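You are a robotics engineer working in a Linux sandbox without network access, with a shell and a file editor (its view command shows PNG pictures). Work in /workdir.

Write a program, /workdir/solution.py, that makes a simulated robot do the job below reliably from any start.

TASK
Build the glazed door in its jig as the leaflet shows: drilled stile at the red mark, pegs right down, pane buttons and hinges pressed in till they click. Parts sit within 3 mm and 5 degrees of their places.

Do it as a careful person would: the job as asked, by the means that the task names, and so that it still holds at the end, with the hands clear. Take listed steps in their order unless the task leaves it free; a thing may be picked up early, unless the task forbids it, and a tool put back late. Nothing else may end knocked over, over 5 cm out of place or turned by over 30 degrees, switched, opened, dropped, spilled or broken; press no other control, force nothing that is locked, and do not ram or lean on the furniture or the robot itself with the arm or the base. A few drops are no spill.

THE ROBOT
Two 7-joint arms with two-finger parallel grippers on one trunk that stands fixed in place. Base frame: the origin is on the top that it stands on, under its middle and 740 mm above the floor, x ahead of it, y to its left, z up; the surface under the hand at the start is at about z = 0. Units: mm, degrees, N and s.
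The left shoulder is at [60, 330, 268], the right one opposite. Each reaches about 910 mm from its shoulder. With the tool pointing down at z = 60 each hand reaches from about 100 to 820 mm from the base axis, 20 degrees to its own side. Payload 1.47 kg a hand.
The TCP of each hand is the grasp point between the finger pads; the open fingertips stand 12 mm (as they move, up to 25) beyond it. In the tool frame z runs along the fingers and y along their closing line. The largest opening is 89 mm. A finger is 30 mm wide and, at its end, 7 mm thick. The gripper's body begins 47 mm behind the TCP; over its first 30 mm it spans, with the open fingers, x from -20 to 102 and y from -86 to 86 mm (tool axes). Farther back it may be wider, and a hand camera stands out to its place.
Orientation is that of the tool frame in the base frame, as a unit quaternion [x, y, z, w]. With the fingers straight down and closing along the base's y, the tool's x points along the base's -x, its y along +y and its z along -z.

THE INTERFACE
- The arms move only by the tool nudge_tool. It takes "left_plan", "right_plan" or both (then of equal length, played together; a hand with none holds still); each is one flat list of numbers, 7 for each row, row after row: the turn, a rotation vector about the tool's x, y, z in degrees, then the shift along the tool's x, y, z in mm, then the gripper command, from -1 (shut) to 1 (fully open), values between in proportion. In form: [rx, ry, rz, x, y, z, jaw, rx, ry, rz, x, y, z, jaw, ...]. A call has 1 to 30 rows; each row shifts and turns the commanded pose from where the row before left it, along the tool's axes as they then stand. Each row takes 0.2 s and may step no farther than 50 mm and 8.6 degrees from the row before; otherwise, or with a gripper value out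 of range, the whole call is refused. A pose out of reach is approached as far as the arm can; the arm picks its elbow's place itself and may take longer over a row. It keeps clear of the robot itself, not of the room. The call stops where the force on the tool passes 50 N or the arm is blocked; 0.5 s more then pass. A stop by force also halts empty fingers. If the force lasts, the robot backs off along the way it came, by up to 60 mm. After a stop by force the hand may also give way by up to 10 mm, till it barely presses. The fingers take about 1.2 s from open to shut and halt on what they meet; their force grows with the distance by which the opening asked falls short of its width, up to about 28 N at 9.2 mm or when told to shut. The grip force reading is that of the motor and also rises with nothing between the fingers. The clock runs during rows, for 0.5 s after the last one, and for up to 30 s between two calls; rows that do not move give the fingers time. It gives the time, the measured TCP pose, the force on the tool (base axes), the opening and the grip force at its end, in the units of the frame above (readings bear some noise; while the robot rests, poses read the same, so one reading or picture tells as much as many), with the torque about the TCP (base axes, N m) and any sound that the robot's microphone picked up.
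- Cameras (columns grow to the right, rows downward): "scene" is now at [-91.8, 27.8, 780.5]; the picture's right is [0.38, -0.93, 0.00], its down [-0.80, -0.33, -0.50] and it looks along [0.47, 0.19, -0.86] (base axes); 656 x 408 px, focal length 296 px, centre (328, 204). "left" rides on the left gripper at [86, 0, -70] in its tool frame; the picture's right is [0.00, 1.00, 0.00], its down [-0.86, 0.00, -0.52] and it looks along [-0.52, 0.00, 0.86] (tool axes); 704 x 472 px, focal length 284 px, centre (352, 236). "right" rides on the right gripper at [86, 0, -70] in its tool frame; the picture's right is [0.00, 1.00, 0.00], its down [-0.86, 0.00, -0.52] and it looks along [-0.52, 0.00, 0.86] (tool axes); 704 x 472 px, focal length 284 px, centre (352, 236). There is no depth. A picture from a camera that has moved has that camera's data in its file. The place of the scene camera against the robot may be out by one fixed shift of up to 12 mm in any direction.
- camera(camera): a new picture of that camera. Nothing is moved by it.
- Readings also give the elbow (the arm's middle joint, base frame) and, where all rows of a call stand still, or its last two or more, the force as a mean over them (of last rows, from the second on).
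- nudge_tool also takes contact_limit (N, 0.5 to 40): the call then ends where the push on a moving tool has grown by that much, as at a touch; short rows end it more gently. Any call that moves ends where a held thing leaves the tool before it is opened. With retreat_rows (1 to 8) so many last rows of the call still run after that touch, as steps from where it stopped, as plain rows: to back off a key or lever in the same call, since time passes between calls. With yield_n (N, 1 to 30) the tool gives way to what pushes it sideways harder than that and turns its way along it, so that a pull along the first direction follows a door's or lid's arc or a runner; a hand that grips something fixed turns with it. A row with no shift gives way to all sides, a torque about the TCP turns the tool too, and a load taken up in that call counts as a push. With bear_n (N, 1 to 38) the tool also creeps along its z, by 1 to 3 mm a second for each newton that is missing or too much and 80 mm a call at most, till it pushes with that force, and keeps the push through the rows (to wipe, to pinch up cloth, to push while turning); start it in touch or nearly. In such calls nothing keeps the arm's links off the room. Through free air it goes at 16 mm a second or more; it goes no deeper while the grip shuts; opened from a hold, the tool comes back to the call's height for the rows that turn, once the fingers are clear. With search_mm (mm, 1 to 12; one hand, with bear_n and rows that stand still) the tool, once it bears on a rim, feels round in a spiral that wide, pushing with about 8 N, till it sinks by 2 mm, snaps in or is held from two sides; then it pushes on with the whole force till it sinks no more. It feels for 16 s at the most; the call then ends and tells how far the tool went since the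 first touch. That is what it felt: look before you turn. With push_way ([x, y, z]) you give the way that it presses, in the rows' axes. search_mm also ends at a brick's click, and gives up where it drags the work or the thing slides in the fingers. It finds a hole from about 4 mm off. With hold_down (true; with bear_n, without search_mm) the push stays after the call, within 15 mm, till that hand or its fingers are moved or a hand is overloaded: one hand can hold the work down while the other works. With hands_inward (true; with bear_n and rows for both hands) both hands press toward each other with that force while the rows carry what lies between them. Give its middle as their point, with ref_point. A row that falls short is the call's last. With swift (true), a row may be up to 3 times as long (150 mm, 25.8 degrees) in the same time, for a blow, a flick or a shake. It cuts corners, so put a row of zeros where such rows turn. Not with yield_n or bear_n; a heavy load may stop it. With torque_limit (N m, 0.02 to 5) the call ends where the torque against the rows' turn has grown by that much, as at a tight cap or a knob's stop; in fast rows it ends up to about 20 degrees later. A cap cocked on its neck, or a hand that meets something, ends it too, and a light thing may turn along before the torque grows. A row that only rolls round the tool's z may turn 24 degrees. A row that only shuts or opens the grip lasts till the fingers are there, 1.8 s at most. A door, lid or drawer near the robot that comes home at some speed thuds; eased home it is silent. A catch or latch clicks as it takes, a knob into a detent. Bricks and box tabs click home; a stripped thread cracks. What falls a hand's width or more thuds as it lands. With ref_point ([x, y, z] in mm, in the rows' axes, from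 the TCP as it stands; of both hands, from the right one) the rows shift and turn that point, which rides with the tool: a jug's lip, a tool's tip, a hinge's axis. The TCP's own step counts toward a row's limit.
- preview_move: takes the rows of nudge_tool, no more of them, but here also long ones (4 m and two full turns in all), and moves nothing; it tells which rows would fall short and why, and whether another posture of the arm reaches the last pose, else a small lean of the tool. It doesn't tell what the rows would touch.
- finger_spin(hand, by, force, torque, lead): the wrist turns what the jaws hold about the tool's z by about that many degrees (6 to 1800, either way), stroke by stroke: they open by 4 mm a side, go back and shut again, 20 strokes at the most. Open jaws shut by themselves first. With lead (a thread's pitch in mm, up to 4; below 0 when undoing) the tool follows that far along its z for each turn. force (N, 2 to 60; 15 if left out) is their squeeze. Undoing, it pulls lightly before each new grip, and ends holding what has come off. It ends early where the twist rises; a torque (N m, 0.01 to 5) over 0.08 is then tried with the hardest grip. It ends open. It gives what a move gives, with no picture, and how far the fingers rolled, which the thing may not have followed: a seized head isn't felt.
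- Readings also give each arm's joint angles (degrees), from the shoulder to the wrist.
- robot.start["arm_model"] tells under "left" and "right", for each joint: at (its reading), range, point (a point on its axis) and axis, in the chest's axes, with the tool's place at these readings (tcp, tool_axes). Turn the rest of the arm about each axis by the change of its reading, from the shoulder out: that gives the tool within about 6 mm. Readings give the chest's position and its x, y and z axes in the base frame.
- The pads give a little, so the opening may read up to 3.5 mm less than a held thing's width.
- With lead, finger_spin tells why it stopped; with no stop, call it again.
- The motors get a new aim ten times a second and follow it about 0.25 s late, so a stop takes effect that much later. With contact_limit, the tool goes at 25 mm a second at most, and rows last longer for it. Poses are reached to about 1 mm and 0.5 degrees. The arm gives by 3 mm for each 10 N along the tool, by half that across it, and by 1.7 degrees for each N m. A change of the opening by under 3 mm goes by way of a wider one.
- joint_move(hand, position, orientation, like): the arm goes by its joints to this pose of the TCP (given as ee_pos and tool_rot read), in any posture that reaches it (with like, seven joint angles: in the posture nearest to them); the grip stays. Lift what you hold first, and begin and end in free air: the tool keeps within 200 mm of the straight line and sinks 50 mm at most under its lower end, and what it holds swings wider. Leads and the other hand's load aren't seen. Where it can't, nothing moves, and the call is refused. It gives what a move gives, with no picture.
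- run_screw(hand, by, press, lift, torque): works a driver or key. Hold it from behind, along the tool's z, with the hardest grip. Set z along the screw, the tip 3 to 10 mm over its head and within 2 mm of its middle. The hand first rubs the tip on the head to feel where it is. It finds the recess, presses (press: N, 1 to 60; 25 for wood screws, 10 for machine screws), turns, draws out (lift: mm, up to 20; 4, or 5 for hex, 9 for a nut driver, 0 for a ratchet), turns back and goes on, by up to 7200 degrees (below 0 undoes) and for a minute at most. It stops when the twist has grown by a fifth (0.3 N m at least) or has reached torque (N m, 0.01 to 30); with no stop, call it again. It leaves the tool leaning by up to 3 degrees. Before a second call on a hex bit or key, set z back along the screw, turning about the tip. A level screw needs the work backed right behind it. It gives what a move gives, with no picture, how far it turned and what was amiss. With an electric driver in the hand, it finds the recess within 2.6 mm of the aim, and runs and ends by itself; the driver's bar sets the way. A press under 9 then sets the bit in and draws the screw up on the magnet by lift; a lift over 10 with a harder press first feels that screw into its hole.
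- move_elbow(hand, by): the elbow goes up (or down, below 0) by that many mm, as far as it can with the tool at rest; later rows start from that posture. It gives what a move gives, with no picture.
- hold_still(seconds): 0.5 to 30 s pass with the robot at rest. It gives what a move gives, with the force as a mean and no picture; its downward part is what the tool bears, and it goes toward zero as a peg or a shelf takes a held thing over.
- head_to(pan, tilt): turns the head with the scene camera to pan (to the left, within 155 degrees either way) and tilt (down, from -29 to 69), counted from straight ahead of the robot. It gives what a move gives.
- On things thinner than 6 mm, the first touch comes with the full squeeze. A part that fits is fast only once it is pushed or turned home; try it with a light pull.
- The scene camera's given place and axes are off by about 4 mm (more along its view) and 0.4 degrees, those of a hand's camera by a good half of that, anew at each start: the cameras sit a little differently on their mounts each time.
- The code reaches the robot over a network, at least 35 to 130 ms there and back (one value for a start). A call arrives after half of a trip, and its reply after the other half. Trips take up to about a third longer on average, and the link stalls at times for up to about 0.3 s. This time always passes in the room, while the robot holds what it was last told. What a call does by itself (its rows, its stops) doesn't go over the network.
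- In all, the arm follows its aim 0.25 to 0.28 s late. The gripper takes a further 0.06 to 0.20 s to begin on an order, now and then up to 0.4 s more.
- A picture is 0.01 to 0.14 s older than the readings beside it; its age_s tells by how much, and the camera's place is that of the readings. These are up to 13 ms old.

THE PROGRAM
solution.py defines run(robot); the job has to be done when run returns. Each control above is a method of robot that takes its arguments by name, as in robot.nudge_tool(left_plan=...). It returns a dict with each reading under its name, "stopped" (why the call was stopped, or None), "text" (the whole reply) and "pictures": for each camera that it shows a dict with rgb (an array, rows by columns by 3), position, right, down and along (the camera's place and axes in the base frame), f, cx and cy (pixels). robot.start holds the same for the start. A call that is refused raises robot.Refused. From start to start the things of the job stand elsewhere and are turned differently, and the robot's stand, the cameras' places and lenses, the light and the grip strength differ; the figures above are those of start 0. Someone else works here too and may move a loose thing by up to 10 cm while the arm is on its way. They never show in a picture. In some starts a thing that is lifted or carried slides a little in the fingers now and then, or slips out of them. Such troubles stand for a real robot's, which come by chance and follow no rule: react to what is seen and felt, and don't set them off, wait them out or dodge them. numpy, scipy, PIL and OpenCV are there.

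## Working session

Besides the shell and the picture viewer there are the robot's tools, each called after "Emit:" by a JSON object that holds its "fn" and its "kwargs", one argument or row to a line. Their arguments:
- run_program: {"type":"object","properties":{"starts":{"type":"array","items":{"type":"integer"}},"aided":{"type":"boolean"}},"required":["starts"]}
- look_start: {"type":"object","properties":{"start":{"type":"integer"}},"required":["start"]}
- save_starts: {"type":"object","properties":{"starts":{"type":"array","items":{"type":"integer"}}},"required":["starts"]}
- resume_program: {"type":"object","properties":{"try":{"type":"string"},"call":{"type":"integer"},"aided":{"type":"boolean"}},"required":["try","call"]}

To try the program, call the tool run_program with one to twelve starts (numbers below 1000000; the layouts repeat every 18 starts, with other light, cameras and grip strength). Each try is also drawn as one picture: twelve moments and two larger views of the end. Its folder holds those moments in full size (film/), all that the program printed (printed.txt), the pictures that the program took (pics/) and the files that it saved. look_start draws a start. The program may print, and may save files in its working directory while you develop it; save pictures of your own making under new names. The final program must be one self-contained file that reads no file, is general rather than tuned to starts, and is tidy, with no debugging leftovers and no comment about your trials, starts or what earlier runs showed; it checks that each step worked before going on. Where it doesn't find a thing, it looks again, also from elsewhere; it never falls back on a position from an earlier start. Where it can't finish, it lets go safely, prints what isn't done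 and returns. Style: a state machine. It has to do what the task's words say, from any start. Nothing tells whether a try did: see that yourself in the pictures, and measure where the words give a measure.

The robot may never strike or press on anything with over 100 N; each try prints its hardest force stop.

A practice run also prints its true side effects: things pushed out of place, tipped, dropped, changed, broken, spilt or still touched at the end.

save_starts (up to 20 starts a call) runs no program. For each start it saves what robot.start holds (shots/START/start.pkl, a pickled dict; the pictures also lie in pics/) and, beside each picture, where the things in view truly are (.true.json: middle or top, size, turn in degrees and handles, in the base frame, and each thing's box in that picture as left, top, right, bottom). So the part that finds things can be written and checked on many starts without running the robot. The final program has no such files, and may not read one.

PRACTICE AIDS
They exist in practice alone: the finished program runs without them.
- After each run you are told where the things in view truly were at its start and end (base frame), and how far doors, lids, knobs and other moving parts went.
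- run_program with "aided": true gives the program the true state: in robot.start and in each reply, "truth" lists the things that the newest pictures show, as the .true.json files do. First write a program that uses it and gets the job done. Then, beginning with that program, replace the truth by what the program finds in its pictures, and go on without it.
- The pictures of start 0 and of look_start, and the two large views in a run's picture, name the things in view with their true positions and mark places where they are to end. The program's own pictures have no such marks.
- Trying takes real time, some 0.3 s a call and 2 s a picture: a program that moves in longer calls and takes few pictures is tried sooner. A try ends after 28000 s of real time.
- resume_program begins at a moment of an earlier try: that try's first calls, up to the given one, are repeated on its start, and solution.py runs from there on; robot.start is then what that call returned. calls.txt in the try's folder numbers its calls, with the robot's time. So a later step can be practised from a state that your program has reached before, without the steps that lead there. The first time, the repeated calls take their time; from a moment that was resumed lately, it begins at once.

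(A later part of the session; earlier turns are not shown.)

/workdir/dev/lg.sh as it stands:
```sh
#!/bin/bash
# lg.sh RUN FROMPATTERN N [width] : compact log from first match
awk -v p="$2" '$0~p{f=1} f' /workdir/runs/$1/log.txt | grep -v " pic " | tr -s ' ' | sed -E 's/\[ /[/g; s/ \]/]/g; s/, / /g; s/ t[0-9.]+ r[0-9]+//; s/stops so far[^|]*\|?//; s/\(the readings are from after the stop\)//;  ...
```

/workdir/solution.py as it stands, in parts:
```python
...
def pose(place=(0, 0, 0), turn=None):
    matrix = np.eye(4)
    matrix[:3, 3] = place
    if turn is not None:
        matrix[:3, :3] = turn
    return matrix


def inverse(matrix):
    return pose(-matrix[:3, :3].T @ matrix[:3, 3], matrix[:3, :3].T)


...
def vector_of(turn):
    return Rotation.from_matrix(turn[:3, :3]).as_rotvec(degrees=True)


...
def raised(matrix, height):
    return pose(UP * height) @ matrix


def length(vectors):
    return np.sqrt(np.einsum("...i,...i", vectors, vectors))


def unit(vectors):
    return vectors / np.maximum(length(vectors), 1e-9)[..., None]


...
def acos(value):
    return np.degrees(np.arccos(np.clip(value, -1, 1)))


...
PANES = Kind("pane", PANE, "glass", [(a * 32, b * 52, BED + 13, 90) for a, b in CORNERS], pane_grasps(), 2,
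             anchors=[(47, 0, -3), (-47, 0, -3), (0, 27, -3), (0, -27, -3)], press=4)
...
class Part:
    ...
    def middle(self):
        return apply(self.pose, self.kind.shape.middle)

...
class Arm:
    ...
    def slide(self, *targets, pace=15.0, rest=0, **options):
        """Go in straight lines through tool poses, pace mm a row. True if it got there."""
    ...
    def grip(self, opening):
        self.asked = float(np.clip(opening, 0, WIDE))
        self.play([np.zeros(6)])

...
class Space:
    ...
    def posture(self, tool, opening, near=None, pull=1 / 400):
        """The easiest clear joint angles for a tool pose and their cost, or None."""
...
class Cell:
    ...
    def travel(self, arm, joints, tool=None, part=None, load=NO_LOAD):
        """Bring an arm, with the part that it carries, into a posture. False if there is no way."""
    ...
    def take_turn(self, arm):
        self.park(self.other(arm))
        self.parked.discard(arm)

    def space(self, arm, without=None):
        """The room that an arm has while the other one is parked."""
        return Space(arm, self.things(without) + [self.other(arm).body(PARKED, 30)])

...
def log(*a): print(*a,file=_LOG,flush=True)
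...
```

Emit:
{"fn": "run_program", "kwargs": {
  "starts": [54,55,56,57,58,59,60,61,62,63,64,65]
}}

```text
start 54: the program ran to its end; ended at 858 s after 682 calls; force stops 0; side effects: none; picture: runs/023_start54/film.png
truly, at the start (base frame, mm): drilled hinge stile middle [296.0, 327.0, 9.0], turned -177.0 degrees; plain stile middle [363.0, 404.0, 9.0], turned 0.0 degrees; door rail middle [133.0, 468.0, 9.0], turned -180.0 degrees; door rail middle [222.0, 564.0, 9.0], turned 7.0 degrees; long glazing bar middle [505.0, -135.0, 9.0], turned -178.0 degrees; short glazing bar middle [593.0, -226.0, 9.0], turned 7.0 degrees; corner peg middle [490.0, 257.0, 21.0], turned -90.0 degrees; frosted pane middle [244.0, -144.0, 16.0], turned -94.0 degrees; corner peg middle [490.0, 215.0, 21.0], turned -90.0 degrees; frosted pane middle [241.0, -271.0, 16.0], turned -90.0 degrees; corner peg middle [490.0, 173.0, 21.0], turned -90.0 degrees; frosted pane middle [323.0, -132.0, 16.0], turned -92.0 degrees; corner peg middle [490.0, 131.0, 21.0], turned -90.0 degrees; frosted pane middle [317.0, -264.0, 16.0], turned -87.0 degrees; pane button middle [490.0, 89.0, 17.0], turned -90.0 degrees; pane button middle [467.0, 48.0, 10.0], turned 4.0 degrees
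truly, at the end (base frame, mm): drilled hinge stile middle [407.0, 110.0, 21.0], turned -90.0 degrees; plain stile middle [253.0, 110.0, 21.0], turned 90.0 degrees; door rail middle [330.0, 228.0, 21.0], turned 0.0 degrees; door rail middle [330.0, -7.0, 21.0], turned -180.0 degrees; long glazing bar middle [330.0, 111.0, 21.0], turned 90.0 degrees; short glazing bar middle [330.0, 110.0, 21.0], turned 0.0 degrees; corner peg middle [250.0, 230.0, 29.0], turned -57.0 degrees; frosted pane middle [362.0, 58.0, 27.0], turned -90.0 degrees; corner peg middle [410.0, 230.0, 29.0], turned -56.0 degrees; frosted pane middle [298.0, 59.0, 27.0], turned -91.0 degrees; corner peg middle [250.0, -10.0, 29.0], turned -101.0 degrees; frosted pane middle [362.0, 163.0, 27.0], turned -90.0 degrees; corner peg middle [410.0, -10.0, 29.0], turned -101.0 degrees; frosted pane middle [299.0, 162.0, 27.0], turned -90.0 degrees; pane button middle [362.0, 218.0, 33.0], turned -43.0 degrees; pane button middle [298.0, 3.0, 33.0], turned -3.0 degrees

start 55: the program ran to its end; ended at 764 s after 586 calls; force stops 0; side effects: none; picture: runs/023_start55/film.png
truly, at the start (base frame, mm): drilled hinge stile middle [272.0, 266.0, 9.0], turned 0.0 degrees; plain stile middle [293.0, 344.0, 9.0], turned -1.0 degrees; door rail middle [158.0, 442.0, 9.0], turned -9.0 degrees; door rail middle [433.0, 632.0, 9.0], turned -174.0 degrees; long glazing bar middle [347.0, -231.0, 9.0], turned -84.0 degrees; short glazing bar middle [471.0, -236.0, 9.0], turned 34.0 degrees; corner peg middle [440.0, 207.0, 21.0], turned -90.0 degrees; frosted pane middle [191.0, -189.0, 16.0], turned -90.0 degrees; corner peg middle [440.0, 165.0, 21.0], turned -90.0 degrees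; frosted pane middle [189.0, -320.0, 16.0], turned -87.0 degrees; corner peg middle [440.0, 123.0, 21.0], turned -90.0 degrees; frosted pane middle [275.0, -193.0, 16.0], turned -87.0 degrees; corner peg middle [440.0, 81.0, 21.0], turned -90.0 degrees; frosted pane middle [264.0, -326.0, 16.0], turned -89.0 degrees; pane button middle [440.0, 39.0, 17.0], turned -90.0 degrees; pane button middle [440.0, -3.0, 17.0], turned -90.0 degrees
truly, at the end (base frame, mm): drilled hinge stile middle [357.0, 61.0, 21.0], turned -90.0 degrees; plain stile middle [203.0, 61.0, 21.0], turned 90.0 degrees; door rail middle [280.0, 178.0, 21.0], turned 0.0 degrees; door rail middle [280.0, -57.0, 21.0], turned 180.0 degrees; long glazing bar middle [280.0, 60.0, 21.0], turned -90.0 degrees; short glazing bar middle [281.0, 60.0, 21.0], turned -180.0 degrees; corner peg middle [200.0, 180.0, 29.0], turned -101.0 degrees; frosted pane middle [313.0, 8.0, 27.0], turned -89.0 degrees; corner peg middle [360.0, 180.0, 29.0], turned -124.0 degrees; frosted pane middle [248.0, 112.0, 27.0], turned -91.0 degrees; corner peg middle [200.0, -59.0, 29.0], turned -104.0 degrees; frosted pane middle [313.0, 112.0, 27.0], turned -90.0 degrees; corner peg middle [360.0, -60.0, 29.0], turned -101.0 degrees; frosted pane middle [249.0, 8.0, 27.0], turned -90.0 degrees; pane button middle [312.0, 168.0, 33.0], turned -44.0 degrees; pane button middle [248.0, 168.0, 33.0], turned -75.0 degrees

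start 56: the program ran to its end; ended at 794 s after 621 calls; force stops 0; side effects: none; picture: runs/023_start56/film.png
truly, at the start (base frame, mm): drilled hinge stile middle [274.0, 267.0, 9.0], turned 0.0 degrees; plain stile middle [324.0, 337.0, 9.0], turned 0.0 degrees; door rail middle [251.0, 411.0, 9.0], turned 5.0 degrees; door rail middle [306.0, 580.0, 9.0], turned 120.0 degrees; long glazing bar middle [351.0, -245.0, 9.0], turned -92.0 degrees; short glazing bar middle [402.0, -209.0, 9.0], turned -94.0 degrees; corner peg middle [440.0, 207.0, 21.0], turned -90.0 degrees; frosted pane middle [193.0, -183.0, 16.0], turned -95.0 degrees; corner peg middle [440.0, 165.0, 21.0], turned -90.0 degrees; frosted pane middle [204.0, -314.0, 16.0], turned -83.0 degrees; corner peg middle [440.0, 123.0, 21.0], turned -90.0 degrees; frosted pane middle [280.0, -184.0, 16.0], turned -93.0 degrees; corner peg middle [440.0, 81.0, 21.0], turned -90.0 degrees; frosted pane middle [280.0, -329.0, 16.0], turned -91.0 degrees; pane button middle [440.0, 39.0, 17.0], turned -90.0 degrees; pane button middle [440.0, -3.0, 17.0], turned -90.0 degrees
truly, at the end (base frame, mm): drilled hinge stile middle [357.0, 60.0, 21.0], turned -90.0 degrees; plain stile middle [203.0, 60.0, 21.0], turned 90.0 degrees; door rail middle [280.0, 177.0, 21.0], turned 0.0 degrees; door rail middle [280.0, -57.0, 21.0], turned 180.0 degrees; long glazing bar middle [280.0, 60.0, 21.0], turned -90.0 degrees; short glazing bar middle [280.0, 60.0, 21.0], turned 0.0 degrees; corner peg middle [200.0, 180.0, 29.0], turned -101.0 degrees; frosted pane middle [312.0, 7.0, 27.0], turned -90.0 degrees; corner peg middle [360.0, 180.0, 29.0], turned -58.0 degrees; frosted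 pane middle [248.0, 111.0, 27.0], turned 90.0 degrees; corner peg middle [200.0, -60.0, 29.0], turned -107.0 degrees; frosted pane middle [312.0, 112.0, 27.0], turned -90.0 degrees; corner peg middle [360.0, -60.0, 29.0], turned -101.0 degrees; frosted pane middle [248.0, 8.0, 27.0], turned -90.0 degrees; pane button middle [312.0, 167.0, 33.0], turned -46.0 degrees; pane button middle [248.0, 167.0, 33.0], turned -76.0 degrees

start 57: the program ran to its end; ended at 1079 s after 1118 calls; force stops 0; side effects: none; picture: runs/023_start57/film.png
truly, at the start (base frame, mm): drilled hinge stile middle [254.0, 262.0, 9.0], turned 3.0 degrees; plain stile middle [292.0, 350.0, 9.0], turned -2.0 degrees; door rail middle [240.0, 422.0, 9.0], turned -1.0 degrees; long glazing bar middle [358.0, -267.0, 9.0], turned -92.0 degrees; short glazing bar middle [517.0, -288.0, 9.0], turned -120.0 degrees; corner peg middle [440.0, 207.0, 21.0], turned -90.0 degrees; frosted pane middle [205.0, -181.0, 16.0], turned -90.0 degrees; corner peg middle [440.0, 165.0, 21.0], turned -90.0 degrees; frosted pane middle [207.0, -324.0, 16.0], turned -90.0 degrees; corner peg middle [440.0, 123.0, 21.0], turned -90.0 degrees; frosted pane middle [279.0, -189.0, 16.0], turned -90.0 degrees; corner peg middle [440.0, 81.0, 21.0], turned -90.0 degrees; frosted pane middle [282.0, -327.0, 16.0], turned -89.0 degrees; pane button middle [440.0, 39.0, 17.0], turned -90.0 degrees; pane button middle [414.0, -14.0, 10.0], turned 24.0 degrees; pane button middle [408.0, -54.0, 10.0], turned -119.0 degrees
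truly, at the end (base frame, mm): drilled hinge stile middle [357.0, 60.0, 21.0], turned -90.0 degrees; plain stile middle [203.0, 60.0, 21.0], turned 90.0 degrees; door rail middle [280.0, 177.0, 21.0], turned 0.0 degrees; door rail middle [280.0, -57.0, 21.0], turned -180.0 degrees; long glazing bar middle [280.0, 60.0, 21.0], turned -90.0 degrees; short glazing bar middle [280.0, 61.0, 21.0], turned 0.0 degrees; corner peg middle [200.0, 180.0, 29.0], turned -81.0 degrees; frosted pane middle [313.0, 8.0, 27.0], turned -90.0 degrees; corner peg middle [360.0, 180.0, 29.0], turned -101.0 degrees; frosted pane middle [248.0, 113.0, 27.0], turned -90.0 degrees; corner peg middle [200.0, -60.0, 29.0], turned -101.0 degrees; frosted pane middle [311.0, 112.0, 27.0], turned -90.0 degrees; corner peg middle [360.0, -60.0, 29.0], turned -124.0 degrees; frosted pane middle [248.0, 7.0, 27.0], turned -90.0 degrees; pane button middle [312.0, 167.0, 33.0], turned -45.0 degrees; pane button middle [248.0, 167.0, 33.0], turned -133.0 degrees

start 58: the program ran to its end; ended at 907 s after 592 calls; force stops 0; side effects: none; picture: runs/023_start58/film.png
truly, at the start (base frame, mm): drilled hinge stile middle [330.0, -131.0, 9.0], turned -132.0 degrees; plain stile middle [289.0, -70.0, 9.0], turned 45.0 degrees; door rail middle [198.0, -58.0, 9.0], turned 45.0 degrees; door rail middle [124.0, -36.0, 9.0], turned 46.0 degrees; long glazing bar middle [782.0, -654.0, 9.0], turned -131.0 degrees; short glazing bar middle [831.0, -402.0, 9.0], turned -47.0 degrees; corner peg middle [483.0, -73.0, 21.0], turned -45.0 degrees; frosted pane middle [583.0, -531.0, 16.0], turned -46.0 degrees; corner peg middle [513.0, -103.0, 21.0], turned -45.0 degrees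; frosted pane middle [685.0, -606.0, 16.0], turned -42.0 degrees; corner peg middle [542.0, -132.0, 21.0], turned -45.0 degrees; frosted pane middle [649.0, -467.0, 16.0], turned -45.0 degrees; corner peg middle [572.0, -162.0, 21.0], turned -45.0 degrees; frosted pane middle [742.0, -560.0, 16.0], turned -45.0 degrees; pane button middle [602.0, -192.0, 17.0], turned -45.0 degrees; pane button middle [631.0, -221.0, 17.0], turned -45.0 degrees
truly, at the end (base frame, mm): drilled hinge stile middle [529.0, -235.0, 21.0], turned -45.0 degrees; plain stile middle [419.0, -345.0, 21.0], turned 135.0 degrees; door rail middle [391.0, -207.0, 21.0], turned 45.0 degrees; door rail middle [556.0, -373.0, 21.0], turned -135.0 degrees; long glazing bar middle [474.0, -290.0, 21.0], turned -45.0 degrees; short glazing bar middle [474.0, -290.0, 21.0], turned -135.0 degrees; corner peg middle [502.0, -432.0, 29.0], turned -124.0 degrees; frosted pane middle [535.0, -304.0, 27.0], turned -45.0 degrees; corner peg middle [445.0, -148.0, 29.0], turned -34.0 degrees; frosted pane middle [415.0, -275.0, 27.0], turned -45.0 degrees; frosted pane middle [460.0, -229.0, 27.0], turned -45.0 degrees; frosted pane middle [488.0, -349.0, 27.0], turned -45.0 degrees; pane button middle [421.0, -191.0, 33.0], turned 0.0 degrees; pane button middle [527.0, -389.0, 33.0], turned -41.0 degrees; pane button middle [375.0, -236.0, 33.0], turned 17.0 degrees; pane button middle [572.0, -343.0, 33.0], turned -170.0 degrees

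start 59: the program ran to its end; ended at 916 s after 703 calls; force stops 0; side effects: none; picture: runs/023_start59/film.png
truly, at the start (base frame, mm): drilled hinge stile middle [357.0, 317.0, 9.0], turned 180.0 degrees; plain stile middle [474.0, 402.0, 9.0], turned 0.0 degrees; door rail middle [219.0, 497.0, 9.0], turned 33.0 degrees; door rail middle [394.0, 624.0, 9.0], turned -66.0 degrees; long glazing bar middle [403.0, -220.0, 9.0], turned -89.0 degrees; short glazing bar middle [525.0, -310.0, 9.0], turned 101.0 degrees; corner peg middle [490.0, 257.0, 21.0], turned -90.0 degrees; frosted pane middle [247.0, -143.0, 16.0], turned -91.0 degrees; corner peg middle [490.0, 215.0, 21.0], turned -90.0 degrees; frosted pane middle [241.0, -277.0, 16.0], turned -97.0 degrees; corner peg middle [490.0, 173.0, 21.0], turned -90.0 degrees; frosted pane middle [329.0, -139.0, 16.0], turned -90.0 degrees; corner peg middle [490.0, 131.0, 21.0], turned -90.0 degrees; frosted pane middle [321.0, -263.0, 16.0], turned -88.0 degrees; pane button middle [490.0, 89.0, 17.0], turned -90.0 degrees; pane button middle [490.0, 47.0, 17.0], turned -90.0 degrees
truly, at the end (base frame, mm): drilled hinge stile middle [407.0, 110.0, 21.0], turned -90.0 degrees; plain stile middle [253.0, 110.0, 21.0], turned 90.0 degrees; door rail middle [330.0, 227.0, 21.0], turned 0.0 degrees; door rail middle [330.0, -7.0, 21.0], turned 180.0 degrees; long glazing bar middle [330.0, 110.0, 21.0], turned -90.0 degrees; short glazing bar middle [330.0, 110.0, 21.0], turned 180.0 degrees; corner peg middle [250.0, 230.0, 29.0], turned -56.0 degrees; frosted pane middle [362.0, 58.0, 27.0], turned -90.0 degrees; corner peg middle [410.0, 230.0, 29.0], turned -146.0 degrees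; frosted pane middle [297.0, 58.0, 27.0], turned -90.0 degrees; corner peg middle [250.0, -10.0, 29.0], turned -101.0 degrees; frosted pane middle [362.0, 163.0, 27.0], turned -90.0 degrees; corner peg middle [410.0, -10.0, 29.0], turned -101.0 degrees; frosted pane middle [298.0, 163.0, 27.0], turned -90.0 degrees; pane button middle [362.0, 217.0, 33.0], turned -44.0 degrees; pane button middle [298.0, 217.0, 33.0], turned -76.0 degrees

start 60: the program ran to its end; ended at 836 s after 589 calls; force stops 0; side effects: none; picture: runs/023_start60/film.png
truly, at the start (base frame, mm): drilled hinge stile middle [274.0, 332.0, 9.0], turned 0.0 degrees; plain stile middle [355.0, 396.0, 9.0], turned 0.0 degrees; door rail middle [353.0, 464.0, 9.0], turned -1.0 degrees; door rail middle [290.0, 558.0, 9.0], turned 1.0 degrees; long glazing bar middle [412.0, -252.0, 9.0], turned 94.0 degrees; short glazing bar middle [556.0, -181.0, 9.0], turned 48.0 degrees; corner peg middle [490.0, 257.0, 21.0], turned -90.0 degrees; frosted pane middle [245.0, -146.0, 16.0], turned -98.0 degrees; corner peg middle [490.0, 215.0, 21.0], turned -90.0 degrees; frosted pane middle [241.0, -271.0, 16.0], turned -90.0 degrees; corner peg middle [490.0, 173.0, 21.0], turned -90.0 degrees; frosted pane middle [329.0, -139.0, 16.0], turned -90.0 degrees; corner peg middle [490.0, 131.0, 21.0], turned -90.0 degrees; frosted pane middle [312.0, -271.0, 16.0], turned -87.0 degrees; pane button middle [490.0, 89.0, 17.0], turned -90.0 degrees; pane button middle [490.0, 47.0, 17.0], turned -90.0 degrees
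truly, at the end (base frame, mm): drilled hinge stile middle [407.0, 110.0, 21.0], turned -90.0 degrees; plain stile middle [253.0, 110.0, 21.0], turned 90.0 degrees; door rail middle [330.0, 227.0, 21.0], turned 0.0 degrees; door rail middle [330.0, -7.0, 21.0], turned -180.0 degrees; long glazing bar middle [330.0, 110.0, 21.0], turned 90.0 degrees; short glazing bar middle [330.0, 110.0, 21.0], turned -180.0 degrees; corner peg middle [250.0, 230.0, 29.0], turned -57.0 degrees; frosted pane middle [362.0, 58.0, 27.0], turned -90.0 degrees; corner peg middle [410.0, 230.0, 29.0], turned -56.0 degrees; frosted pane middle [298.0, 58.0, 27.0], turned -90.0 degrees; corner peg middle [250.0, -10.0, 29.0], turned -102.0 degrees; frosted pane middle [362.0, 163.0, 27.0], turned -90.0 degrees; corner peg middle [410.0, -10.0, 29.0], turned -97.0 degrees; frosted pane middle [298.0, 162.0, 27.0], turned -89.0 degrees; pane button middle [362.0, 217.0, 33.0], turned -75.0 degrees; pane button middle [298.0, 217.0, 33.0], turned -78.0 degrees

start 61: the program ran to its end; ended at 786 s after 512 calls; force stops 0; side effects: none; picture: runs/023_start61/film.png
truly, at the start (base frame, mm): drilled hinge stile middle [378.0, -159.0, 9.0], turned 45.0 degrees; plain stile middle [318.0, -97.0, 9.0], turned 47.0 degrees; door rail middle [100.0, -91.0, 9.0], turned -149.0 degrees; door rail middle [243.0, -444.0, 9.0], turned 143.0 degrees; long glazing bar middle [784.0, -482.0, 9.0], turned -56.0 degrees; short glazing bar middle [908.0, -353.0, 9.0], turned -178.0 degrees; corner peg middle [518.0, -108.0, 21.0], turned -45.0 degrees; frosted pane middle [623.0, -570.0, 16.0], turned -41.0 degrees; corner peg middle [548.0, -138.0, 21.0], turned -45.0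 degrees; frosted pane middle [715.0, -659.0, 16.0], turned -44.0 degrees; corner peg middle [578.0, -168.0, 21.0], turned -45.0 degrees; frosted pane middle [679.0, -514.0, 16.0], turned -53.0 degrees; corner peg middle [607.0, -197.0, 21.0], turned -45.0 degrees; frosted pane middle [782.0, -602.0, 16.0], turned -51.0 degrees; pane button middle [621.0, -247.0, 10.0], turned -110.0 degrees; pane button middle [667.0, -257.0, 17.0], turned -45.0 degrees
truly, at the end (base frame, mm): drilled hinge stile middle [564.0, -271.0, 21.0], turned -45.0 degrees; plain stile middle [455.0, -380.0, 21.0], turned 135.0 degrees; door rail middle [592.0, -408.0, 21.0], turned -135.0 degrees; door rail middle [427.0, -242.0, 21.0], turned 45.0 degrees; long glazing bar middle [509.0, -325.0, 21.0], turned -45.0 degrees; short glazing bar middle [510.0, -325.0, 21.0], turned -135.0 degrees; frosted pane middle [569.0, -339.0, 27.0], turned -45.0 degrees; frosted pane middle [451.0, -312.0, 27.0], turned -45.0 degrees; frosted pane middle [494.0, -266.0, 27.0], turned -45.0 degrees; frosted pane middle [523.0, -386.0, 27.0], turned -45.0 degrees; pane button middle [562.0, -423.0, 33.0], turned -136.0 degrees; pane button middle [456.0, -227.0, 33.0], turned 15.0 degrees; pane button middle [411.0, -272.0, 33.0], turned 30.0 degrees; cup hinge middle [525.0, -222.0, 49.0], turned -45.0 degrees; cup hinge middle [613.0, -310.0, 49.0], turned -45.0 degrees

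start 62: the program ran to its end; ended at 730 s after 554 calls; force stops 0; side effects: none; picture: runs/023_start62/film.png
truly, at the start (base frame, mm): drilled hinge stile middle [307.0, 320.0, 9.0], turned -2.0 degrees; plain stile middle [270.0, 390.0, 9.0], turned 178.0 degrees; door rail middle [328.0, 463.0, 9.0], turned 2.0 degrees; door rail middle [331.0, 571.0, 9.0], turned 171.0 degrees; long glazing bar middle [456.0, -236.0, 9.0], turned -91.0 degrees; short glazing bar middle [540.0, -211.0, 9.0], turned -128.0 degrees; corner peg middle [490.0, 257.0, 21.0], turned -90.0 degrees; frosted pane middle [241.0, -139.0, 16.0], turned -90.0 degrees; corner peg middle [490.0, 215.0, 21.0], turned -90.0 degrees; frosted pane middle [240.0, -266.0, 16.0], turned -87.0 degrees; corner peg middle [490.0, 173.0, 21.0], turned -90.0 degrees; frosted pane middle [329.0, -139.0, 16.0], turned -90.0 degrees; corner peg middle [490.0, 131.0, 21.0], turned -90.0 degrees; frosted pane middle [329.0, -271.0, 16.0], turned -90.0 degrees; pane button middle [490.0, 89.0, 17.0], turned -90.0 degrees; pane button middle [490.0, 47.0, 17.0], turned -90.0 degrees
truly, at the end (base frame, mm): drilled hinge stile middle [407.0, 111.0, 21.0], turned -90.0 degrees; plain stile middle [253.0, 110.0, 21.0], turned 90.0 degrees; door rail middle [330.0, 228.0, 21.0], turned 0.0 degrees; door rail middle [330.0, -7.0, 21.0], turned -180.0 degrees; long glazing bar middle [330.0, 110.0, 21.0], turned -90.0 degrees; short glazing bar middle [330.0, 110.0, 21.0], turned -180.0 degrees; corner peg middle [250.0, 230.0, 29.0], turned -57.0 degrees; frosted pane middle [362.0, 58.0, 27.0], turned -90.0 degrees; corner peg middle [410.0, 230.0, 29.0], turned -124.0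 degrees; frosted pane middle [298.0, 163.0, 27.0], turned -89.0 degrees; corner peg middle [250.0, -10.0, 29.0], turned -101.0 degrees; frosted pane middle [362.0, 162.0, 27.0], turned -90.0 degrees; corner peg middle [410.0, -10.0, 29.0], turned -84.0 degrees; frosted pane middle [298.0, 58.0, 27.0], turned -90.0 degrees; pane button middle [362.0, 218.0, 33.0], turned -74.0 degrees; pane button middle [298.0, 218.0, 33.0], turned -75.0 degrees

start 63: the program ran to its end; ended at 788 s after 593 calls; force stops 0; side effects: none; picture: runs/023_start63/film.png
truly, at the start (base frame, mm): drilled hinge stile middle [305.0, 270.0, 9.0], turned 0.0 degrees; plain stile middle [293.0, 339.0, 9.0], turned 2.0 degrees; door rail middle [326.0, 445.0, 9.0], turned 3.0 degrees; door rail middle [274.0, 616.0, 9.0], turned 138.0 degrees; long glazing bar middle [458.0, -287.0, 9.0], turned 122.0 degrees; short glazing bar middle [354.0, -278.0, 9.0], turned 91.0 degrees; corner peg middle [440.0, 207.0, 21.0], turned -90.0 degrees; frosted pane middle [187.0, -182.0, 16.0], turned -89.0 degrees; corner peg middle [440.0, 165.0, 21.0], turned -90.0 degrees; frosted pane middle [202.0, -316.0, 16.0], turned -88.0 degrees; corner peg middle [440.0, 123.0, 21.0], turned -90.0 degrees; frosted pane middle [266.0, -184.0, 16.0], turned -95.0 degrees; corner peg middle [440.0, 81.0, 21.0], turned -90.0 degrees; frosted pane middle [279.0, -321.0, 16.0], turned -90.0 degrees; pane button middle [440.0, 39.0, 17.0], turned -90.0 degrees; pane button middle [440.0, -3.0, 17.0], turned -90.0 degrees
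truly, at the end (base frame, mm): drilled hinge stile middle [357.0, 60.0, 21.0], turned -90.0 degrees; plain stile middle [203.0, 60.0, 21.0], turned 90.0 degrees; door rail middle [280.0, 177.0, 21.0], turned 0.0 degrees; door rail middle [280.0, -57.0, 21.0], turned -180.0 degrees; long glazing bar middle [280.0, 60.0, 21.0], turned -90.0 degrees; short glazing bar middle [280.0, 60.0, 21.0], turned -180.0 degrees; corner peg middle [200.0, 180.0, 29.0], turned -101.0 degrees; frosted pane middle [313.0, 8.0, 27.0], turned -90.0 degrees; corner peg middle [360.0, 180.0, 29.0], turned -67.0 degrees; frosted pane middle [249.0, 112.0, 27.0], turned 90.0 degrees; corner peg middle [200.0, -60.0, 29.0], turned -101.0 degrees; frosted pane middle [313.0, 112.0, 27.0], turned -91.0 degrees; corner peg middle [360.0, -60.0, 29.0], turned -102.0 degrees; frosted pane middle [249.0, 7.0, 27.0], turned -90.0 degrees; pane button middle [312.0, 167.0, 33.0], turned -59.0 degrees; pane button middle [248.0, 167.0, 33.0], turned -76.0 degrees

start 64: the program ran to its end; ended at 835 s after 782 calls; force stops 0; side effects: none; picture: runs/023_start64/film.png
truly, at the start (base frame, mm): drilled hinge stile middle [318.0, 213.0, 9.0], turned -3.0 degrees; plain stile middle [288.0, 298.0, 9.0], turned 2.0 degrees; door rail middle [319.0, 377.0, 9.0], turned 0.0 degrees; door rail middle [397.0, 541.0, 9.0], turned -108.0 degrees; long glazing bar middle [400.0, -313.0, 9.0], turned -89.0 degrees; short glazing bar middle [532.0, -311.0, 9.0], turned 81.0 degrees; corner peg middle [490.0, 157.0, 21.0], turned -90.0 degrees; frosted pane middle [239.0, -245.0, 16.0], turned -94.0 degrees; corner peg middle [490.0, 115.0, 21.0], turned -90.0 degrees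; frosted pane middle [239.0, -362.0, 16.0], turned -87.0 degrees; corner peg middle [490.0, 73.0, 21.0], turned -90.0 degrees; frosted pane middle [327.0, -244.0, 16.0], turned -96.0 degrees; corner peg middle [490.0, 31.0, 21.0], turned -90.0 degrees; frosted pane middle [327.0, -379.0, 16.0], turned -93.0 degrees; pane button middle [465.0, -11.0, 12.0], turned 85.0 degrees; pane button middle [490.0, -53.0, 17.0], turned -90.0 degrees
truly, at the end (base frame, mm): drilled hinge stile middle [407.0, 10.0, 21.0], turned -90.0 degrees; plain stile middle [253.0, 10.0, 21.0], turned 90.0 degrees; door rail middle [330.0, 127.0, 21.0], turned 0.0 degrees; door rail middle [330.0, -107.0, 21.0], turned 180.0 degrees; long glazing bar middle [330.0, 10.0, 21.0], turned -90.0 degrees; short glazing bar middle [330.0, 10.0, 21.0], turned 180.0 degrees; corner peg middle [250.0, 130.0, 29.0], turned -71.0 degrees; frosted pane middle [362.0, -43.0, 27.0], turned -90.0 degrees; corner peg middle [410.0, 130.0, 29.0], turned -101.0 degrees; frosted pane middle [299.0, 62.0, 27.0], turned -90.0 degrees; corner peg middle [250.0, -110.0, 29.0], turned -80.0 degrees; frosted pane middle [362.0, 61.0, 27.0], turned -90.0 degrees; corner peg middle [410.0, -110.0, 29.0], turned -102.0 degrees; frosted pane middle [298.0, -42.0, 27.0], turned -90.0 degrees; pane button middle [298.0, -97.0, 33.0], turned -87.0 degrees; pane button middle [362.0, 117.0, 33.0], turned -45.0 degrees

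start 65: the program ran to its end; ended at 768 s after 778 calls; force stops 0; side effects: none; picture: runs/023_start65/film.png
truly, at the start (base frame, mm): drilled hinge stile middle [288.0, 283.0, 9.0], turned 180.0 degrees; plain stile middle [295.0, 353.0, 9.0], turned 3.0 degrees; door rail middle [291.0, 428.0, 9.0], turned 1.0 degrees; door rail middle [162.0, 512.0, 9.0], turned 12.0 degrees; long glazing bar middle [354.0, -267.0, 9.0], turned -85.0 degrees; short glazing bar middle [458.0, -282.0, 9.0], turned 128.0 degrees; corner peg middle [440.0, 207.0, 21.0], turned -90.0 degrees; frosted pane middle [202.0, -194.0, 16.0], turned -93.0 degrees; corner peg middle [440.0, 165.0, 21.0], turned -90.0 degrees; frosted pane middle [197.0, -318.0, 16.0], turned -87.0 degrees; corner peg middle [440.0, 123.0, 21.0], turned -90.0 degrees; frosted pane middle [279.0, -189.0, 16.0], turned -90.0 degrees; corner peg middle [440.0, 81.0, 21.0], turned -90.0 degrees; frosted pane middle [282.0, -320.0, 16.0], turned -90.0 degrees; pane button middle [440.0, 39.0, 17.0], turned -90.0 degrees; pane button middle [440.0, -3.0, 17.0], turned -90.0 degrees
truly, at the end (base frame, mm): drilled hinge stile middle [357.0, 60.0, 21.0], turned -90.0 degrees; plain stile middle [203.0, 60.0, 21.0], turned 90.0 degrees; door rail middle [280.0, 177.0, 21.0], turned 0.0 degrees; door rail middle [280.0, -57.0, 21.0], turned -180.0 degrees; long glazing bar middle [280.0, 60.0, 21.0], turned -90.0 degrees; short glazing bar middle [279.0, 60.0, 21.0], turned 180.0 degrees; corner peg middle [200.0, 180.0, 29.0], turned -101.0 degrees; frosted pane middle [313.0, 7.0, 27.0], turned -90.0 degrees; frosted pane middle [197.0, -318.0, 16.0], turned -87.0 degrees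; corner peg middle [200.0, -60.0, 29.0], turned -101.0 degrees; frosted pane middle [312.0, 112.0, 27.0], turned -90.0 degrees; frosted pane middle [282.0, -320.0, 16.0], turned -90.0 degrees; pane button middle [440.0, 39.0, 17.0], turned -90.0 degrees; pane button middle [440.0, -3.0, 17.0], turned -90.0 degrees; pane button middle [440.0, -45.0, 17.0], turned -90.0 degrees; pane button middle [382.0, -112.0, 11.0], turned -13.0 degrees
Not done: pane, pane, pane button, pane
```

```bash
cd /workdir; for d in runs/023_*; do echo "$d placed=$(grep -c PLACED $d/log.txt) snaps=$(grep -c -i 'snap' $d/log.txt) $(grep TROUBLE $d/log.txt | sed 's/TROUBLE the //' | cut -c1-50 | tr '\n' ';')"; done
```

```text
runs/023_start54 placed=20 snaps=6 TROUBLE no way to carry the pane button;TROUBLE no way to carry the pane button;
runs/023_start55 placed=20 snaps=6 
runs/023_start56 placed=20 snaps=6 
runs/023_start57 placed=20 snaps=6 left arm was stopped on its way: stopped in row 20;TROUBLE no way to carry the rail;TROUBLE no way to carry the rail;TROUBLE no way to carry the rail;TROUBLE no way to carry the rail;TROUBLE no way to carry the rail;TROUBLE no way to carry the rail;TROUBLE no way to carry the rail;TROUBLE no way to carry the rail;TROUBLE no way to carry the rail;TROUBLE no way to carry the rail;TROUBLE no way to carry the rail;left arm was stopped on its way: stopped in row 8 ;TROUBLE no way to carry the pane button;TROUBLE no way to carry the pane button;TROUBLE no way to carry the pane button;TROUBLE no way to carry the pane button;
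runs/023_start58 placed=20 snaps=6 plain stile isn't where it was;right arm was stopped on its way: stopped in row 2;pane button isn't in the fingers as it should be;pane button isn't in the fingers as it should be;
runs/023_start59 placed=20 snaps=6 pane button isn't where it was;
runs/023_start60 placed=20 snaps=6 plain stile isn't where it was;left arm was stopped on its way: stopped in row 16;left arm was stopped on its way: stopped in row 11;
runs/023_start61 placed=20 snaps=6 right arm was stopped on its way: stopped in row 1;
runs/023_start62 placed=20 snaps=6 right arm was stopped on its way: stopped in row 1;left arm was stopped on its way: stopped in row 11;
runs/023_start63 placed=20 snaps=6 
runs/023_start64 placed=20 snaps=6 
runs/023_start65 placed=12 snaps=0 right arm was stopped on its way: stopped in row 1;rail isn't where it was;fingers don't get down beside the pane;fingers don't get down beside the pane;fingers don't get down beside the pane;TROUBLE no way to the pane;fingers don't get down beside the pane;fingers don't get down beside the pane;fingers don't get down beside the pane;TROUBLE no way to the pane;
```

```bash
cd /workdir; awk '/PLACED pane/{n++} n>=2' runs/023_start65/log.txt > runs/tmp/log.txt;  dev/lg.sh tmp "PLACED" 400 260 | grep -v "prev \|predicted\|held\|host\|find_parts\|look_again" | head -44
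```

```text
PLACED pane [0.3 0.7 0.] r[0. 0. 0.1] 0.71 1.00
STATE choose 387
STATE approach 411 pane left [25. 0. 27.] lean 28 cost 5.1 
 #412 nudge l [311.6 8.0 114.3] F [-0.3 0.0 0.7] w 71.8 
 #413 joint l [196.7 -294.8 103.0] F [-1.1 -0.8 0.9] w 71.8 [67 28 10 113 3 12 -14] 
sight [0.7 0.2 0.] r[0. 0. 0.2] 2.42
 #415 nudge l [196.4 -292.8 64.3] F [-0.7 0.2 -0.1] w 71.8 
STATE pick 415
sight [-0. 0.1 0.] r[0. 0. -0.] 2.42
 #417 nudge l [196.7 -293.4 45.7] F [0.5 0.7 0.3] w 71.8 {'contact_limit': 5} left hand out of reach approached as far as the arm can: row 5 (row 5: the arm would meet the robot's body; short by 5.0 mm and 0.0 degrees)
TROUBLE the fingers don't get down beside the pane
STATE recover 417
 #418 nudge l [196.6 -293.4 45.8] F [-0.2 0.3 -0.2] w 71.8 
 #419 nudge l [196.1 -293.5 104.6] F [0.0 -0.4 -0.3] w 71.8 
 #420 joint l [311.5 -104.9 263.9] F [-0.5 -0.3 -0.1] w 71.8 [61 5 -1 105 0 70 43] 
 #421 joint l [210.2 -310.4 162.1] F [1.5 -0.2 0.4] w 71.8 [72 39 2 75 11 64 99] 
 #423 joint l [383.4 -95.7 399.9] F [-1.3 -0.2 -0.4] w 71.8 [51 12 -2 74 8 92 66] 
 #424 joint l [153.2 330.3 562.7] F [-0.2 -0.2 0.5] w 71.8 [0 -45 0 90 0 135 0] 
 #425 joint r [207.5 -329.8 162.1] F [0.0 -0.5 0.3] w 26.8 [-13 -64 1 171 8 82 36] 
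INSPECT pane [197. -318. 16.] 2.29 -> ([197.4 -318.5 16.1] 'tilt 0 0.74 1.23')
STATE choose 426
STATE approach 448 pane left [41. 0. 23.] lean 0 cost 4.1 
 #449 joint r [153.5 -329.8 562.6] F [-1.1 -0.3 0.1] w 26.8 [0 -45 0 90 0 135 0] 
 #450 nudge l [153.4 329.9 562.7] F [-0.1 0.2 0.5] w 71.8 
 #451 joint l [406.9 59.7 399.8] F [0.0 0.9 0.5] w 71.8 [30 -6 9 95 -2 91 -3] 
 #452 joint l [196.4 -277.2 100.0] F [-0.4 -0.6 -0.7] w 71.8 [70 37 9 86 -6 57 -6] 
sight [0.1 -0. 0.] r[0. 0. 0.] 2.42
 #454 nudge l [195.2 -278.4 61.2] F [-1.3 0.0 -0.6] w 71.8 
STATE pick 454
sight [0.1 0.1 0.] r[0. 0. 0.] 2.41
 #456 nudge l [194.9 -277.3 51.9] F [0.5 0.6 0.1] w 71.8 {'contact_limit': 5} left hand out of reach approached as far as the arm can: row 3 (row 3: the arm would meet the robot's body; short by 5.0 mm and 0.0 degrees)
TROUBLE the fingers don't get down beside the pane
STATE recover 456
 #457 nudge l [194.8 -277.4 52.2] F [0.1 -0.2 0.5] w 71.8 
 #458 nudge l [195.8 -277.3 105.9] F [0.1 1.0 -0.8] w 71.8 
 REFUSED joint_move  left [202. -288. 190.] [75. 34. 1. 76. 3. 69. 27.]
 #459 joint l [311.9 -104.4 264.2] F [0.1 0.9 0.2] w 71.8 [63 5 -3 105 0 70 46] 
 #460 joint l [210.3 -311.1 162.5] F [0.5 1.2 0.2] w 71.8 [71 39 4 74 10 64 99] 
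 #462 joint l [384.9 -95.4 400.7] F [0.3 -0.8 -0.3] w 71.8 [50 12 -1 74 8 92 66] 
 #463 joint l [153.4 330.3 561.9] F [0.7 -0.1 -0.1] w 71.8 [0 -45 0 90 0 135 0] 
 #464 joint r [206.9 -329.8 161.6] F [-0.3 -0.1 0.7] w 26.8 [-13 -64 1 171 8 82 36] 
INSPECT pane [197. -318. 16.] 3.00 -> ([197.2 -318.2 15.9] 'tilt 1 0.74 1.23')
STATE choose 465
STATE approach 484 pane left [41. -0. 23.] lean 0 cost 5.2 
```

```bash
cd /workdir; dev/lg.sh tmp "STATE approach 484" 900 250 | grep "STATE approach\|out of reach\|TROUBLE no\|REFUSED" | sed 's/F \[[^]]*\]//; s/{.*}//; s/left hand out of reach approached as far as the arm can//' | head -24; echo; grep "prev " runs/tmp/log.txt | sed -n '18,24p' | cut -c1-330; echo; for s in 55 56 57 63; do grep "STATE approach.* pane [lr]" runs/023_start$s/log.txt | tail -3| cut -c16-90; done; sed -n '/prev/p' dev/hook.py | cut -c1-250
```

```text
STATE approach 484 pane left [41. -0. 23.] lean 0 cost 5.2 
 #492 nudge l [195.4 -277.1 50.8]  w 71.8  : row 3 (row 3: the arm would meet the robot's body; short by 4.0 mm and 0.0 degrees)
STATE approach 516 pane right [41. -0. 23.] lean 0 cost 5.6 
 REFUSED joint_move  right [195. -278. 99.] [-52. -43. 48. 166. -141. -52. 48.]
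 REFUSED joint_move  right [195. -278. 99.] [-52. -43. 48. 166. -141. -52. 48.]
TROUBLE no way to the pane
STATE approach 542 pane left [25. 0. 27.] lean 28 cost 6.5 
 #550 nudge l [196.0 -293.7 46.2]  w 71.8  : row 5 (row 5: the arm would meet the robot's body; short by 5.0 mm and 0.0 degrees)
STATE approach 575 pane left [35. 0. 26.] lean 16 cost 7.0 
 #583 nudge l [195.6 -283.9 43.7]  w 71.8  : row 5 (row 5: the arm would meet the robot's body; short by 4.0 mm and 0.0 degrees)
STATE approach 697 pane right [25. 0. 27.] lean 28 cost 5.2 stage
 #704 nudge r [195.8 -293.9 47.3]  w 71.7  right hand out of reach approached as far as the arm can: row 5 (row 5: the arm would meet the robot's body; short by 5.0 mm and 0.0 degrees)
STATE approach 768 pane right [40. 0. 27.] lean 28 cost 5.7 stage
 REFUSED joint_move  right [200. -358. 102.] [-98. -75. 57. 171. 54. 108. -3.]
 REFUSED joint_move  right [200. -358. 102.] [-98. -75. 57. 171. 54. 108. -3.]
TROUBLE no way to the pane

  #405 prev 
  #406 prev 
  #407 prev 1: the arm would meet the robot's body; short by 204.0 mm and 34.0 degrees; another posture of the arm reaches the last pose)
  #408 prev 
  #409 prev 
  #410 prev 
  #411 prev 1: the arm would meet the robot's body; short by 210.0 mm and 36.0 degrees; another posture of the arm reaches the last pose)

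361 pane left [-0.  0. 23.] lean 0 cost 0.9 
395 pane left [40.  0. 27.] lean 28 cost 6.3 
450 pane left [-0.  0. 23.] lean 0 cost 1.5 
354 pane left [-0.  0. 23.] lean 0 cost 1.3 
460 pane left [25.  0. 27.] lean 28 cost 5.0 
486 pane left [-0.  0. 23.] lean 0 cost 1.7 
531 pane left [-0.  0. 23.] lean 0 cost 0.9 
639 pane left [51.  0. 25.] lean 8 cost 4.1 
663 pane left [ 0. -0. 23.] lean 0 cost 1.6 
324 pane left [-0.  0. 23.] lean 0 cost 0.9 
403 pane left [25.  0. 27.] lean 28 cost 5.0 
431 pane left [-0.  0. 23.] lean 0 cost 1.6 
            if n=='preview_move': log('  #%d prev'%_NC[0],d['text'][40:170]);return d
```

```bash
cd /workdir; cat dev/build.py; cat dev/x3.py; cat dev/x4.py | head -30
```

```text
import glob,re,sys
# build.py -> final solution.py ; build.py dev [RUN CALL] -> dev build (hook.py + x3.py), optionally resuming from runs/RUN/stateCALL.pkl
out=''
for f in sorted(glob.glob('/workdir/src/[a-z]_*.py')):
    t=re.sub(r'^from [a-z]_\w+ import \*\n','',open(f).read(),flags=re.M).strip('\n')
    out+=t+'\n\n\n'
a=sys.argv[1:]
if not a: out=re.sub(r'^ *(log|dbg)\(.*\n','',out,flags=re.M)
for f in (['hook.py','x3.py'] if a[:1]==['dev'] else a): out+=open('/workdir/dev/'+f).read()+'\n'
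if a[:1]==['dev'] and len(a)>1: out=out.replace('#RESUME#',f'RESUME=("/workdir/runs/{a[1]}",{a[2]})')
import os;out=out.replace('#DROP#','DROP='+os.environ.get('DROP','0'))
open('/workdir/solution.py','w').write(out.rstrip('\n')+'\n')
compile(out,'solution.py','exec')
import os as _os
def dbg(view,parts,others=None,jig=None):
    if others is not None:
        with open('insp.pkl','ab') as f:return _pk.dump(([v.n for v in view],[(STEPS.index(p.kind),p.pose,p.goal) for p in parts+others],jig,_R[0].truth),f)
    with open('dbg.pkl','ab') as f:_pk.dump((view.n,[(STEPS.index(p.kind),p.pose) for p in parts]),f)
def _dump(job):
    c=job.cell
    ps=[(STEPS.index(p.kind),p.pose,None if p.goal is None else [id(g) for g in p.kind.goals].index(id(p.goal)),p.worth,getattr(p,'nominal',None)) for p in c.parts]
    _pk.dump((c.jig,[(a.mount,a.offsets,a.table,a.asked,a in c.parked) for a in c.arms],ps,{k:v for k,v in c.robot.start.items()}if not _os.path.exists('first.pkl') else job.last_seen),open(f'state{_NC[0]}.pkl' if _os.path.exists('first.pkl') else 'first.pkl','wb'))
_R=[];RESUME=None;DROP=0
#DROP#
#RESUME#
_print=print
def print(*a,**k):
    if k: return _print(*a,**k)
    if a[0].startswith('Not'): _print(' '.join(a)[:40])
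def run(robot):
    try: return _run(robot)
    except Exception as e:
        import traceback;log(traceback.format_exc());f=traceback.extract_tb(e.__traceback__)[-3:];msg=repr(e)[:150]+str([(x.name,x.lineno) for x in f])
    raise SystemError(msg)
def _run(robot):
    robot=Spy(robot);_R.append(robot)
    if RESUME:
        d,n=RESUME;_NC[0]=n;first=_pk.load(open(d+'/first.pkl','rb'))[3]
        now=robot.hold_still(seconds=.5);robot.start={**first,**{k:v for k,v in now.items() if k!='pictures'}}
    job=Job(robot);c=job.cell;state=job.set_up
    if RESUME:
        c.jig,arms,ps,_=_pk.load(open(f'{d}/state{n}.pkl','rb'));state=job.find_parts;job.last_seen=np.array(_ if _ is not None else c.jig[:3,3])
        for a,(a.mount,a.offsets,a.table,a.asked,pk) in zip(c.arms,arms):
            if pk: c.parked.add(a)
        for k,p,g,w,nom in ps:
            q=Part(STEPS[k],p,w);q.goal=None if g is None else q.kind.goals[g];q.nominal=nom;c.parts.append(q)
    if DROP:
        rng=np.random.default_rng(int(abs(robot.start['left_ee_pos'][0])*1000)+DROP);seen=set();g0=Cell.glide
        def g1(self,arm,end,load,ter):
            key=id(job.open_goals()[0][1])
            if key in seen or DROP>1 and STEPS.index(job.plan.part.kind)<3: return g0(self,arm,end,load,ter)
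            seen.add(key)
            def sl(*tools,**o):
                del arm.slide;k=int(rng.uniform(.3 if job.plan.part.kind is PEGS else .1,1)*len(tools))+1;arm.slide(*tools[:k],pace=30);a=arm.asked;arm.grip(arm.opening+25);arm.slide(raised(arm.aim,25));arm.grip(a)
                if 0: robot.camera(camera=arm.side);log('TRUTH',[(t['centre'],t['yaw'],t.get('tilt')) for t in robot.truth or [] if job.plan.part.kind.name.split()[-1]==t['name'].split()[-1]])
                raise Trouble('TD')
            arm.slide=sl
            try: return g0(self,arm,end,load,ter)
            finally: arm.__dict__.pop('slide',None)
        Cell.glide=g1
        def give_up(self):
            k,g=self.open_goals()[0];log('STATE give_up')
            if k.tone=='wood': return
            ls=[p for p in c.parts if p.kind is k and p.goal is None]
            if k in c.missing(): ls=[Part(k,pose((-200,900,0)),3)];c.parts+=ls
            ls[0].goal=g;self.tries=0;self.failed=[];return self.choose
        Job.give_up=give_up
    def wrap_(f):
        def g(self):
            if f.__name__ in('choose','find_parts'):
                if not _os.path.exists('first.pkl'): _dump(self)
                _dump(self)
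            p=self.plan
            log('STATE',f.__name__,_NC[0],*([p.part.kind.name,p.arm.side,p.grasp.tool[:3,3].round(),'lean %.0f'%acos(-p.grasp.tool[2,2]),'cost %.1f'%p.cost,'stage' if p.goal is None else ''] if f.__name__=='approach' else []))
            try: return f(self)
            except Trouble as e: log('TROUBLE',e);raise
        g.__name__=f.__name__;return g
    for n in 'choose approach pick carry line_up insert let_go finish check press recover find_parts lift_again give_up look_again'.split():
        if hasattr(Job,n): setattr(Job,n,wrap_(getattr(Job,n)))
    state=getattr(job,state.__name__)
    if hasattr(job,'work'): return job.work(state)
    try:
        while state: state=state()
    except Trouble as e: print('TROUBLE',e)
def run(robot):
    import re
    c=Cell(robot);c.jig=pose((280,60,0));L,R=c.arms;c.take_turn(L);rng=np.random.default_rng(0);out=[]
    home=pose((280,-250,150),pointing(-90));c.travel(L,c.space(L).posture(home,89)[0],home)
    for k in range(900):
        if k%150==0: L.grip([65,20,45,89,60,72][k//150])
        head=k%10==9
        base=np.array((0,0,0.) if head else (60,-330,0.));ang=rng.uniform(-70,30) if head else rng.uniform(-15,50)
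        turn=pointing(-90+rng.uniform(-140,140),rng.choice([0,0,rng.uniform(-25,40)]))@rx(rng.choice([0,0,rng.uniform(-15,15)]))
        if k%3==0 and not head: ang=rng.uniform(0,30);turn=pointing(-90+rng.uniform(-15,15),rng.uniform(0,45))
        z=rng.uniform(22,60) if k%2 else rng.uniform(22,130)
        Ts=[pose(base+rz(ang)@(d,0,z),turn) for d in np.arange(210,95,-4.)]
        rows=[];here=L.aim
        for T in Ts: s=inverse(here)@T;here=T;rows+=[*vector_of(s),*s[:3,3],2*L.asked/89-1]
        try: t=robot.preview_move(left_plan=[float(x) for x in rows])['text']
        except robot.Refused as e: t=str(e)
        out.append((Ts,L.opening,base,t))
    _pk.dump(out,open('probe.pkl','wb'))
```

```bash
cd /workdir; cat > dev/x5.py <<'EOF'
def experiment(job):
    c=job.cell;L,R=c.arms;robot=c.robot;c.take_turn(L)
    part=min((p for p in c.parts if p.kind is PANES and p.goal is None),key=lambda p:length(p.middle[:2]-(60,-330)))
    def pv(T,w):
        step=inverse(L.aim)@T
        return robot.preview_move(left_plan=np.r_[vector_of(step),step[:3,3],2*w/89-1].tolist())['text']
    def margin(T,w):
        d=unit((np.array((60,-330,0))-T[:3,3])*(1,1,0))
        return next((k for k in range(-8,31,2) if 'no clear posture' in pv(pose(k*d)@T,w)),99)
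    for w in (72,60):
      L.grip(w)
      for g in PANES.grasps:
        for tw in PANES.twins:
            T=part.pose@tw@g.tool
            if g.rough or T[1,3]<part.pose[1,3]+20 or T[1,2]>0.01 or T[1,0]<0 or tw[0,0]<0: continue
            far=margin(T,w)
            hover=raised(T,62);q=c.space(L,part).posture(hover,w)
            if not q or not c.travel(L,q[0],hover): log('XX',w,g.tool[:3,3].round(),'no way',far);L.refused.clear();continue
            near=margin(T,w);t=pv(T,w)
            L.slide(T,pace=5,contact_limit=5)
            log('XX',w,g.tool[:3,3].round(),'lean %.0f'%acos(-T[2,2]),'margins',far,near,'short %.1f'%(L.pose[2,3]-T[2,3]),t[40:150],'|',L.stopped)
            L.slide(hover)
EOF
python3 dev/build.py dev 023_start65 387 && python3 - <<'EOF'
t=open('/workdir/solution.py').read()
t=t.replace("    state=getattr(job,state.__name__)\n","    return experiment(job)\n")+open('/workdir/dev/x5.py').read()
open('/workdir/solution.py','w').write(t)
EOF
```

```text
(no output)
```

Emit:
{"fn": "resume_program", "kwargs": {
  "try": "023_start65",
  "call": 387
}}

```text
start 65: the program ran to its end; ended at 636 s after 160 calls; force stops 0; side effects: none; picture: runs/024_start65/film.png
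truly, at the start (base frame, mm): drilled hinge stile middle [288.0, 283.0, 9.0], turned 180.0 degrees; plain stile middle [295.0, 353.0, 9.0], turned 3.0 degrees; door rail middle [291.0, 428.0, 9.0], turned 1.0 degrees; door rail middle [162.0, 512.0, 9.0], turned 12.0 degrees; long glazing bar middle [354.0, -267.0, 9.0], turned -85.0 degrees; short glazing bar middle [458.0, -282.0, 9.0], turned 128.0 degrees; corner peg middle [440.0, 207.0, 21.0], turned -90.0 degrees; frosted pane middle [202.0, -194.0, 16.0], turned -93.0 degrees; corner peg middle [440.0, 165.0, 21.0], turned -90.0 degrees; frosted pane middle [197.0, -318.0, 16.0], turned -87.0 degrees; corner peg middle [440.0, 123.0, 21.0], turned -90.0 degrees; frosted pane middle [279.0, -189.0, 16.0], turned -90.0 degrees; corner peg middle [440.0, 81.0, 21.0], turned -90.0 degrees; frosted pane middle [282.0, -320.0, 16.0], turned -90.0 degrees; pane button middle [440.0, 39.0, 17.0], turned -90.0 degrees; pane button middle [440.0, -3.0, 17.0], turned -90.0 degrees
truly, at the end (base frame, mm): drilled hinge stile middle [357.0, 60.0, 21.0], turned -90.0 degrees; plain stile middle [203.0, 60.0, 21.0], turned 90.0 degrees; door rail middle [280.0, 177.0, 21.0], turned 0.0 degrees; door rail middle [280.0, -57.0, 21.0], turned -180.0 degrees; long glazing bar middle [280.0, 60.0, 21.0], turned -90.0 degrees; short glazing bar middle [279.0, 60.0, 21.0], turned 180.0 degrees; corner peg middle [200.0, 180.0, 29.0], turned -101.0 degrees; frosted pane middle [313.0, 7.0, 27.0], turned -90.0 degrees; frosted pane middle [197.0, -318.0, 16.0], turned -87.0 degrees; frosted pane middle [312.0, 112.0, 27.0], turned -90.0 degrees; corner peg middle [360.0, -60.0, 29.0], turned -100.0 degrees; frosted pane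 middle [282.0, -320.0, 16.0], turned -90.0 degrees; pane button middle [440.0, 39.0, 17.0], turned -90.0 degrees; pane button middle [440.0, -3.0, 17.0], turned -90.0 degrees; pane button middle [440.0, -45.0, 17.0], turned -90.0 degrees; pane button middle [382.0, -112.0, 11.0], turned -13.0 degrees
```

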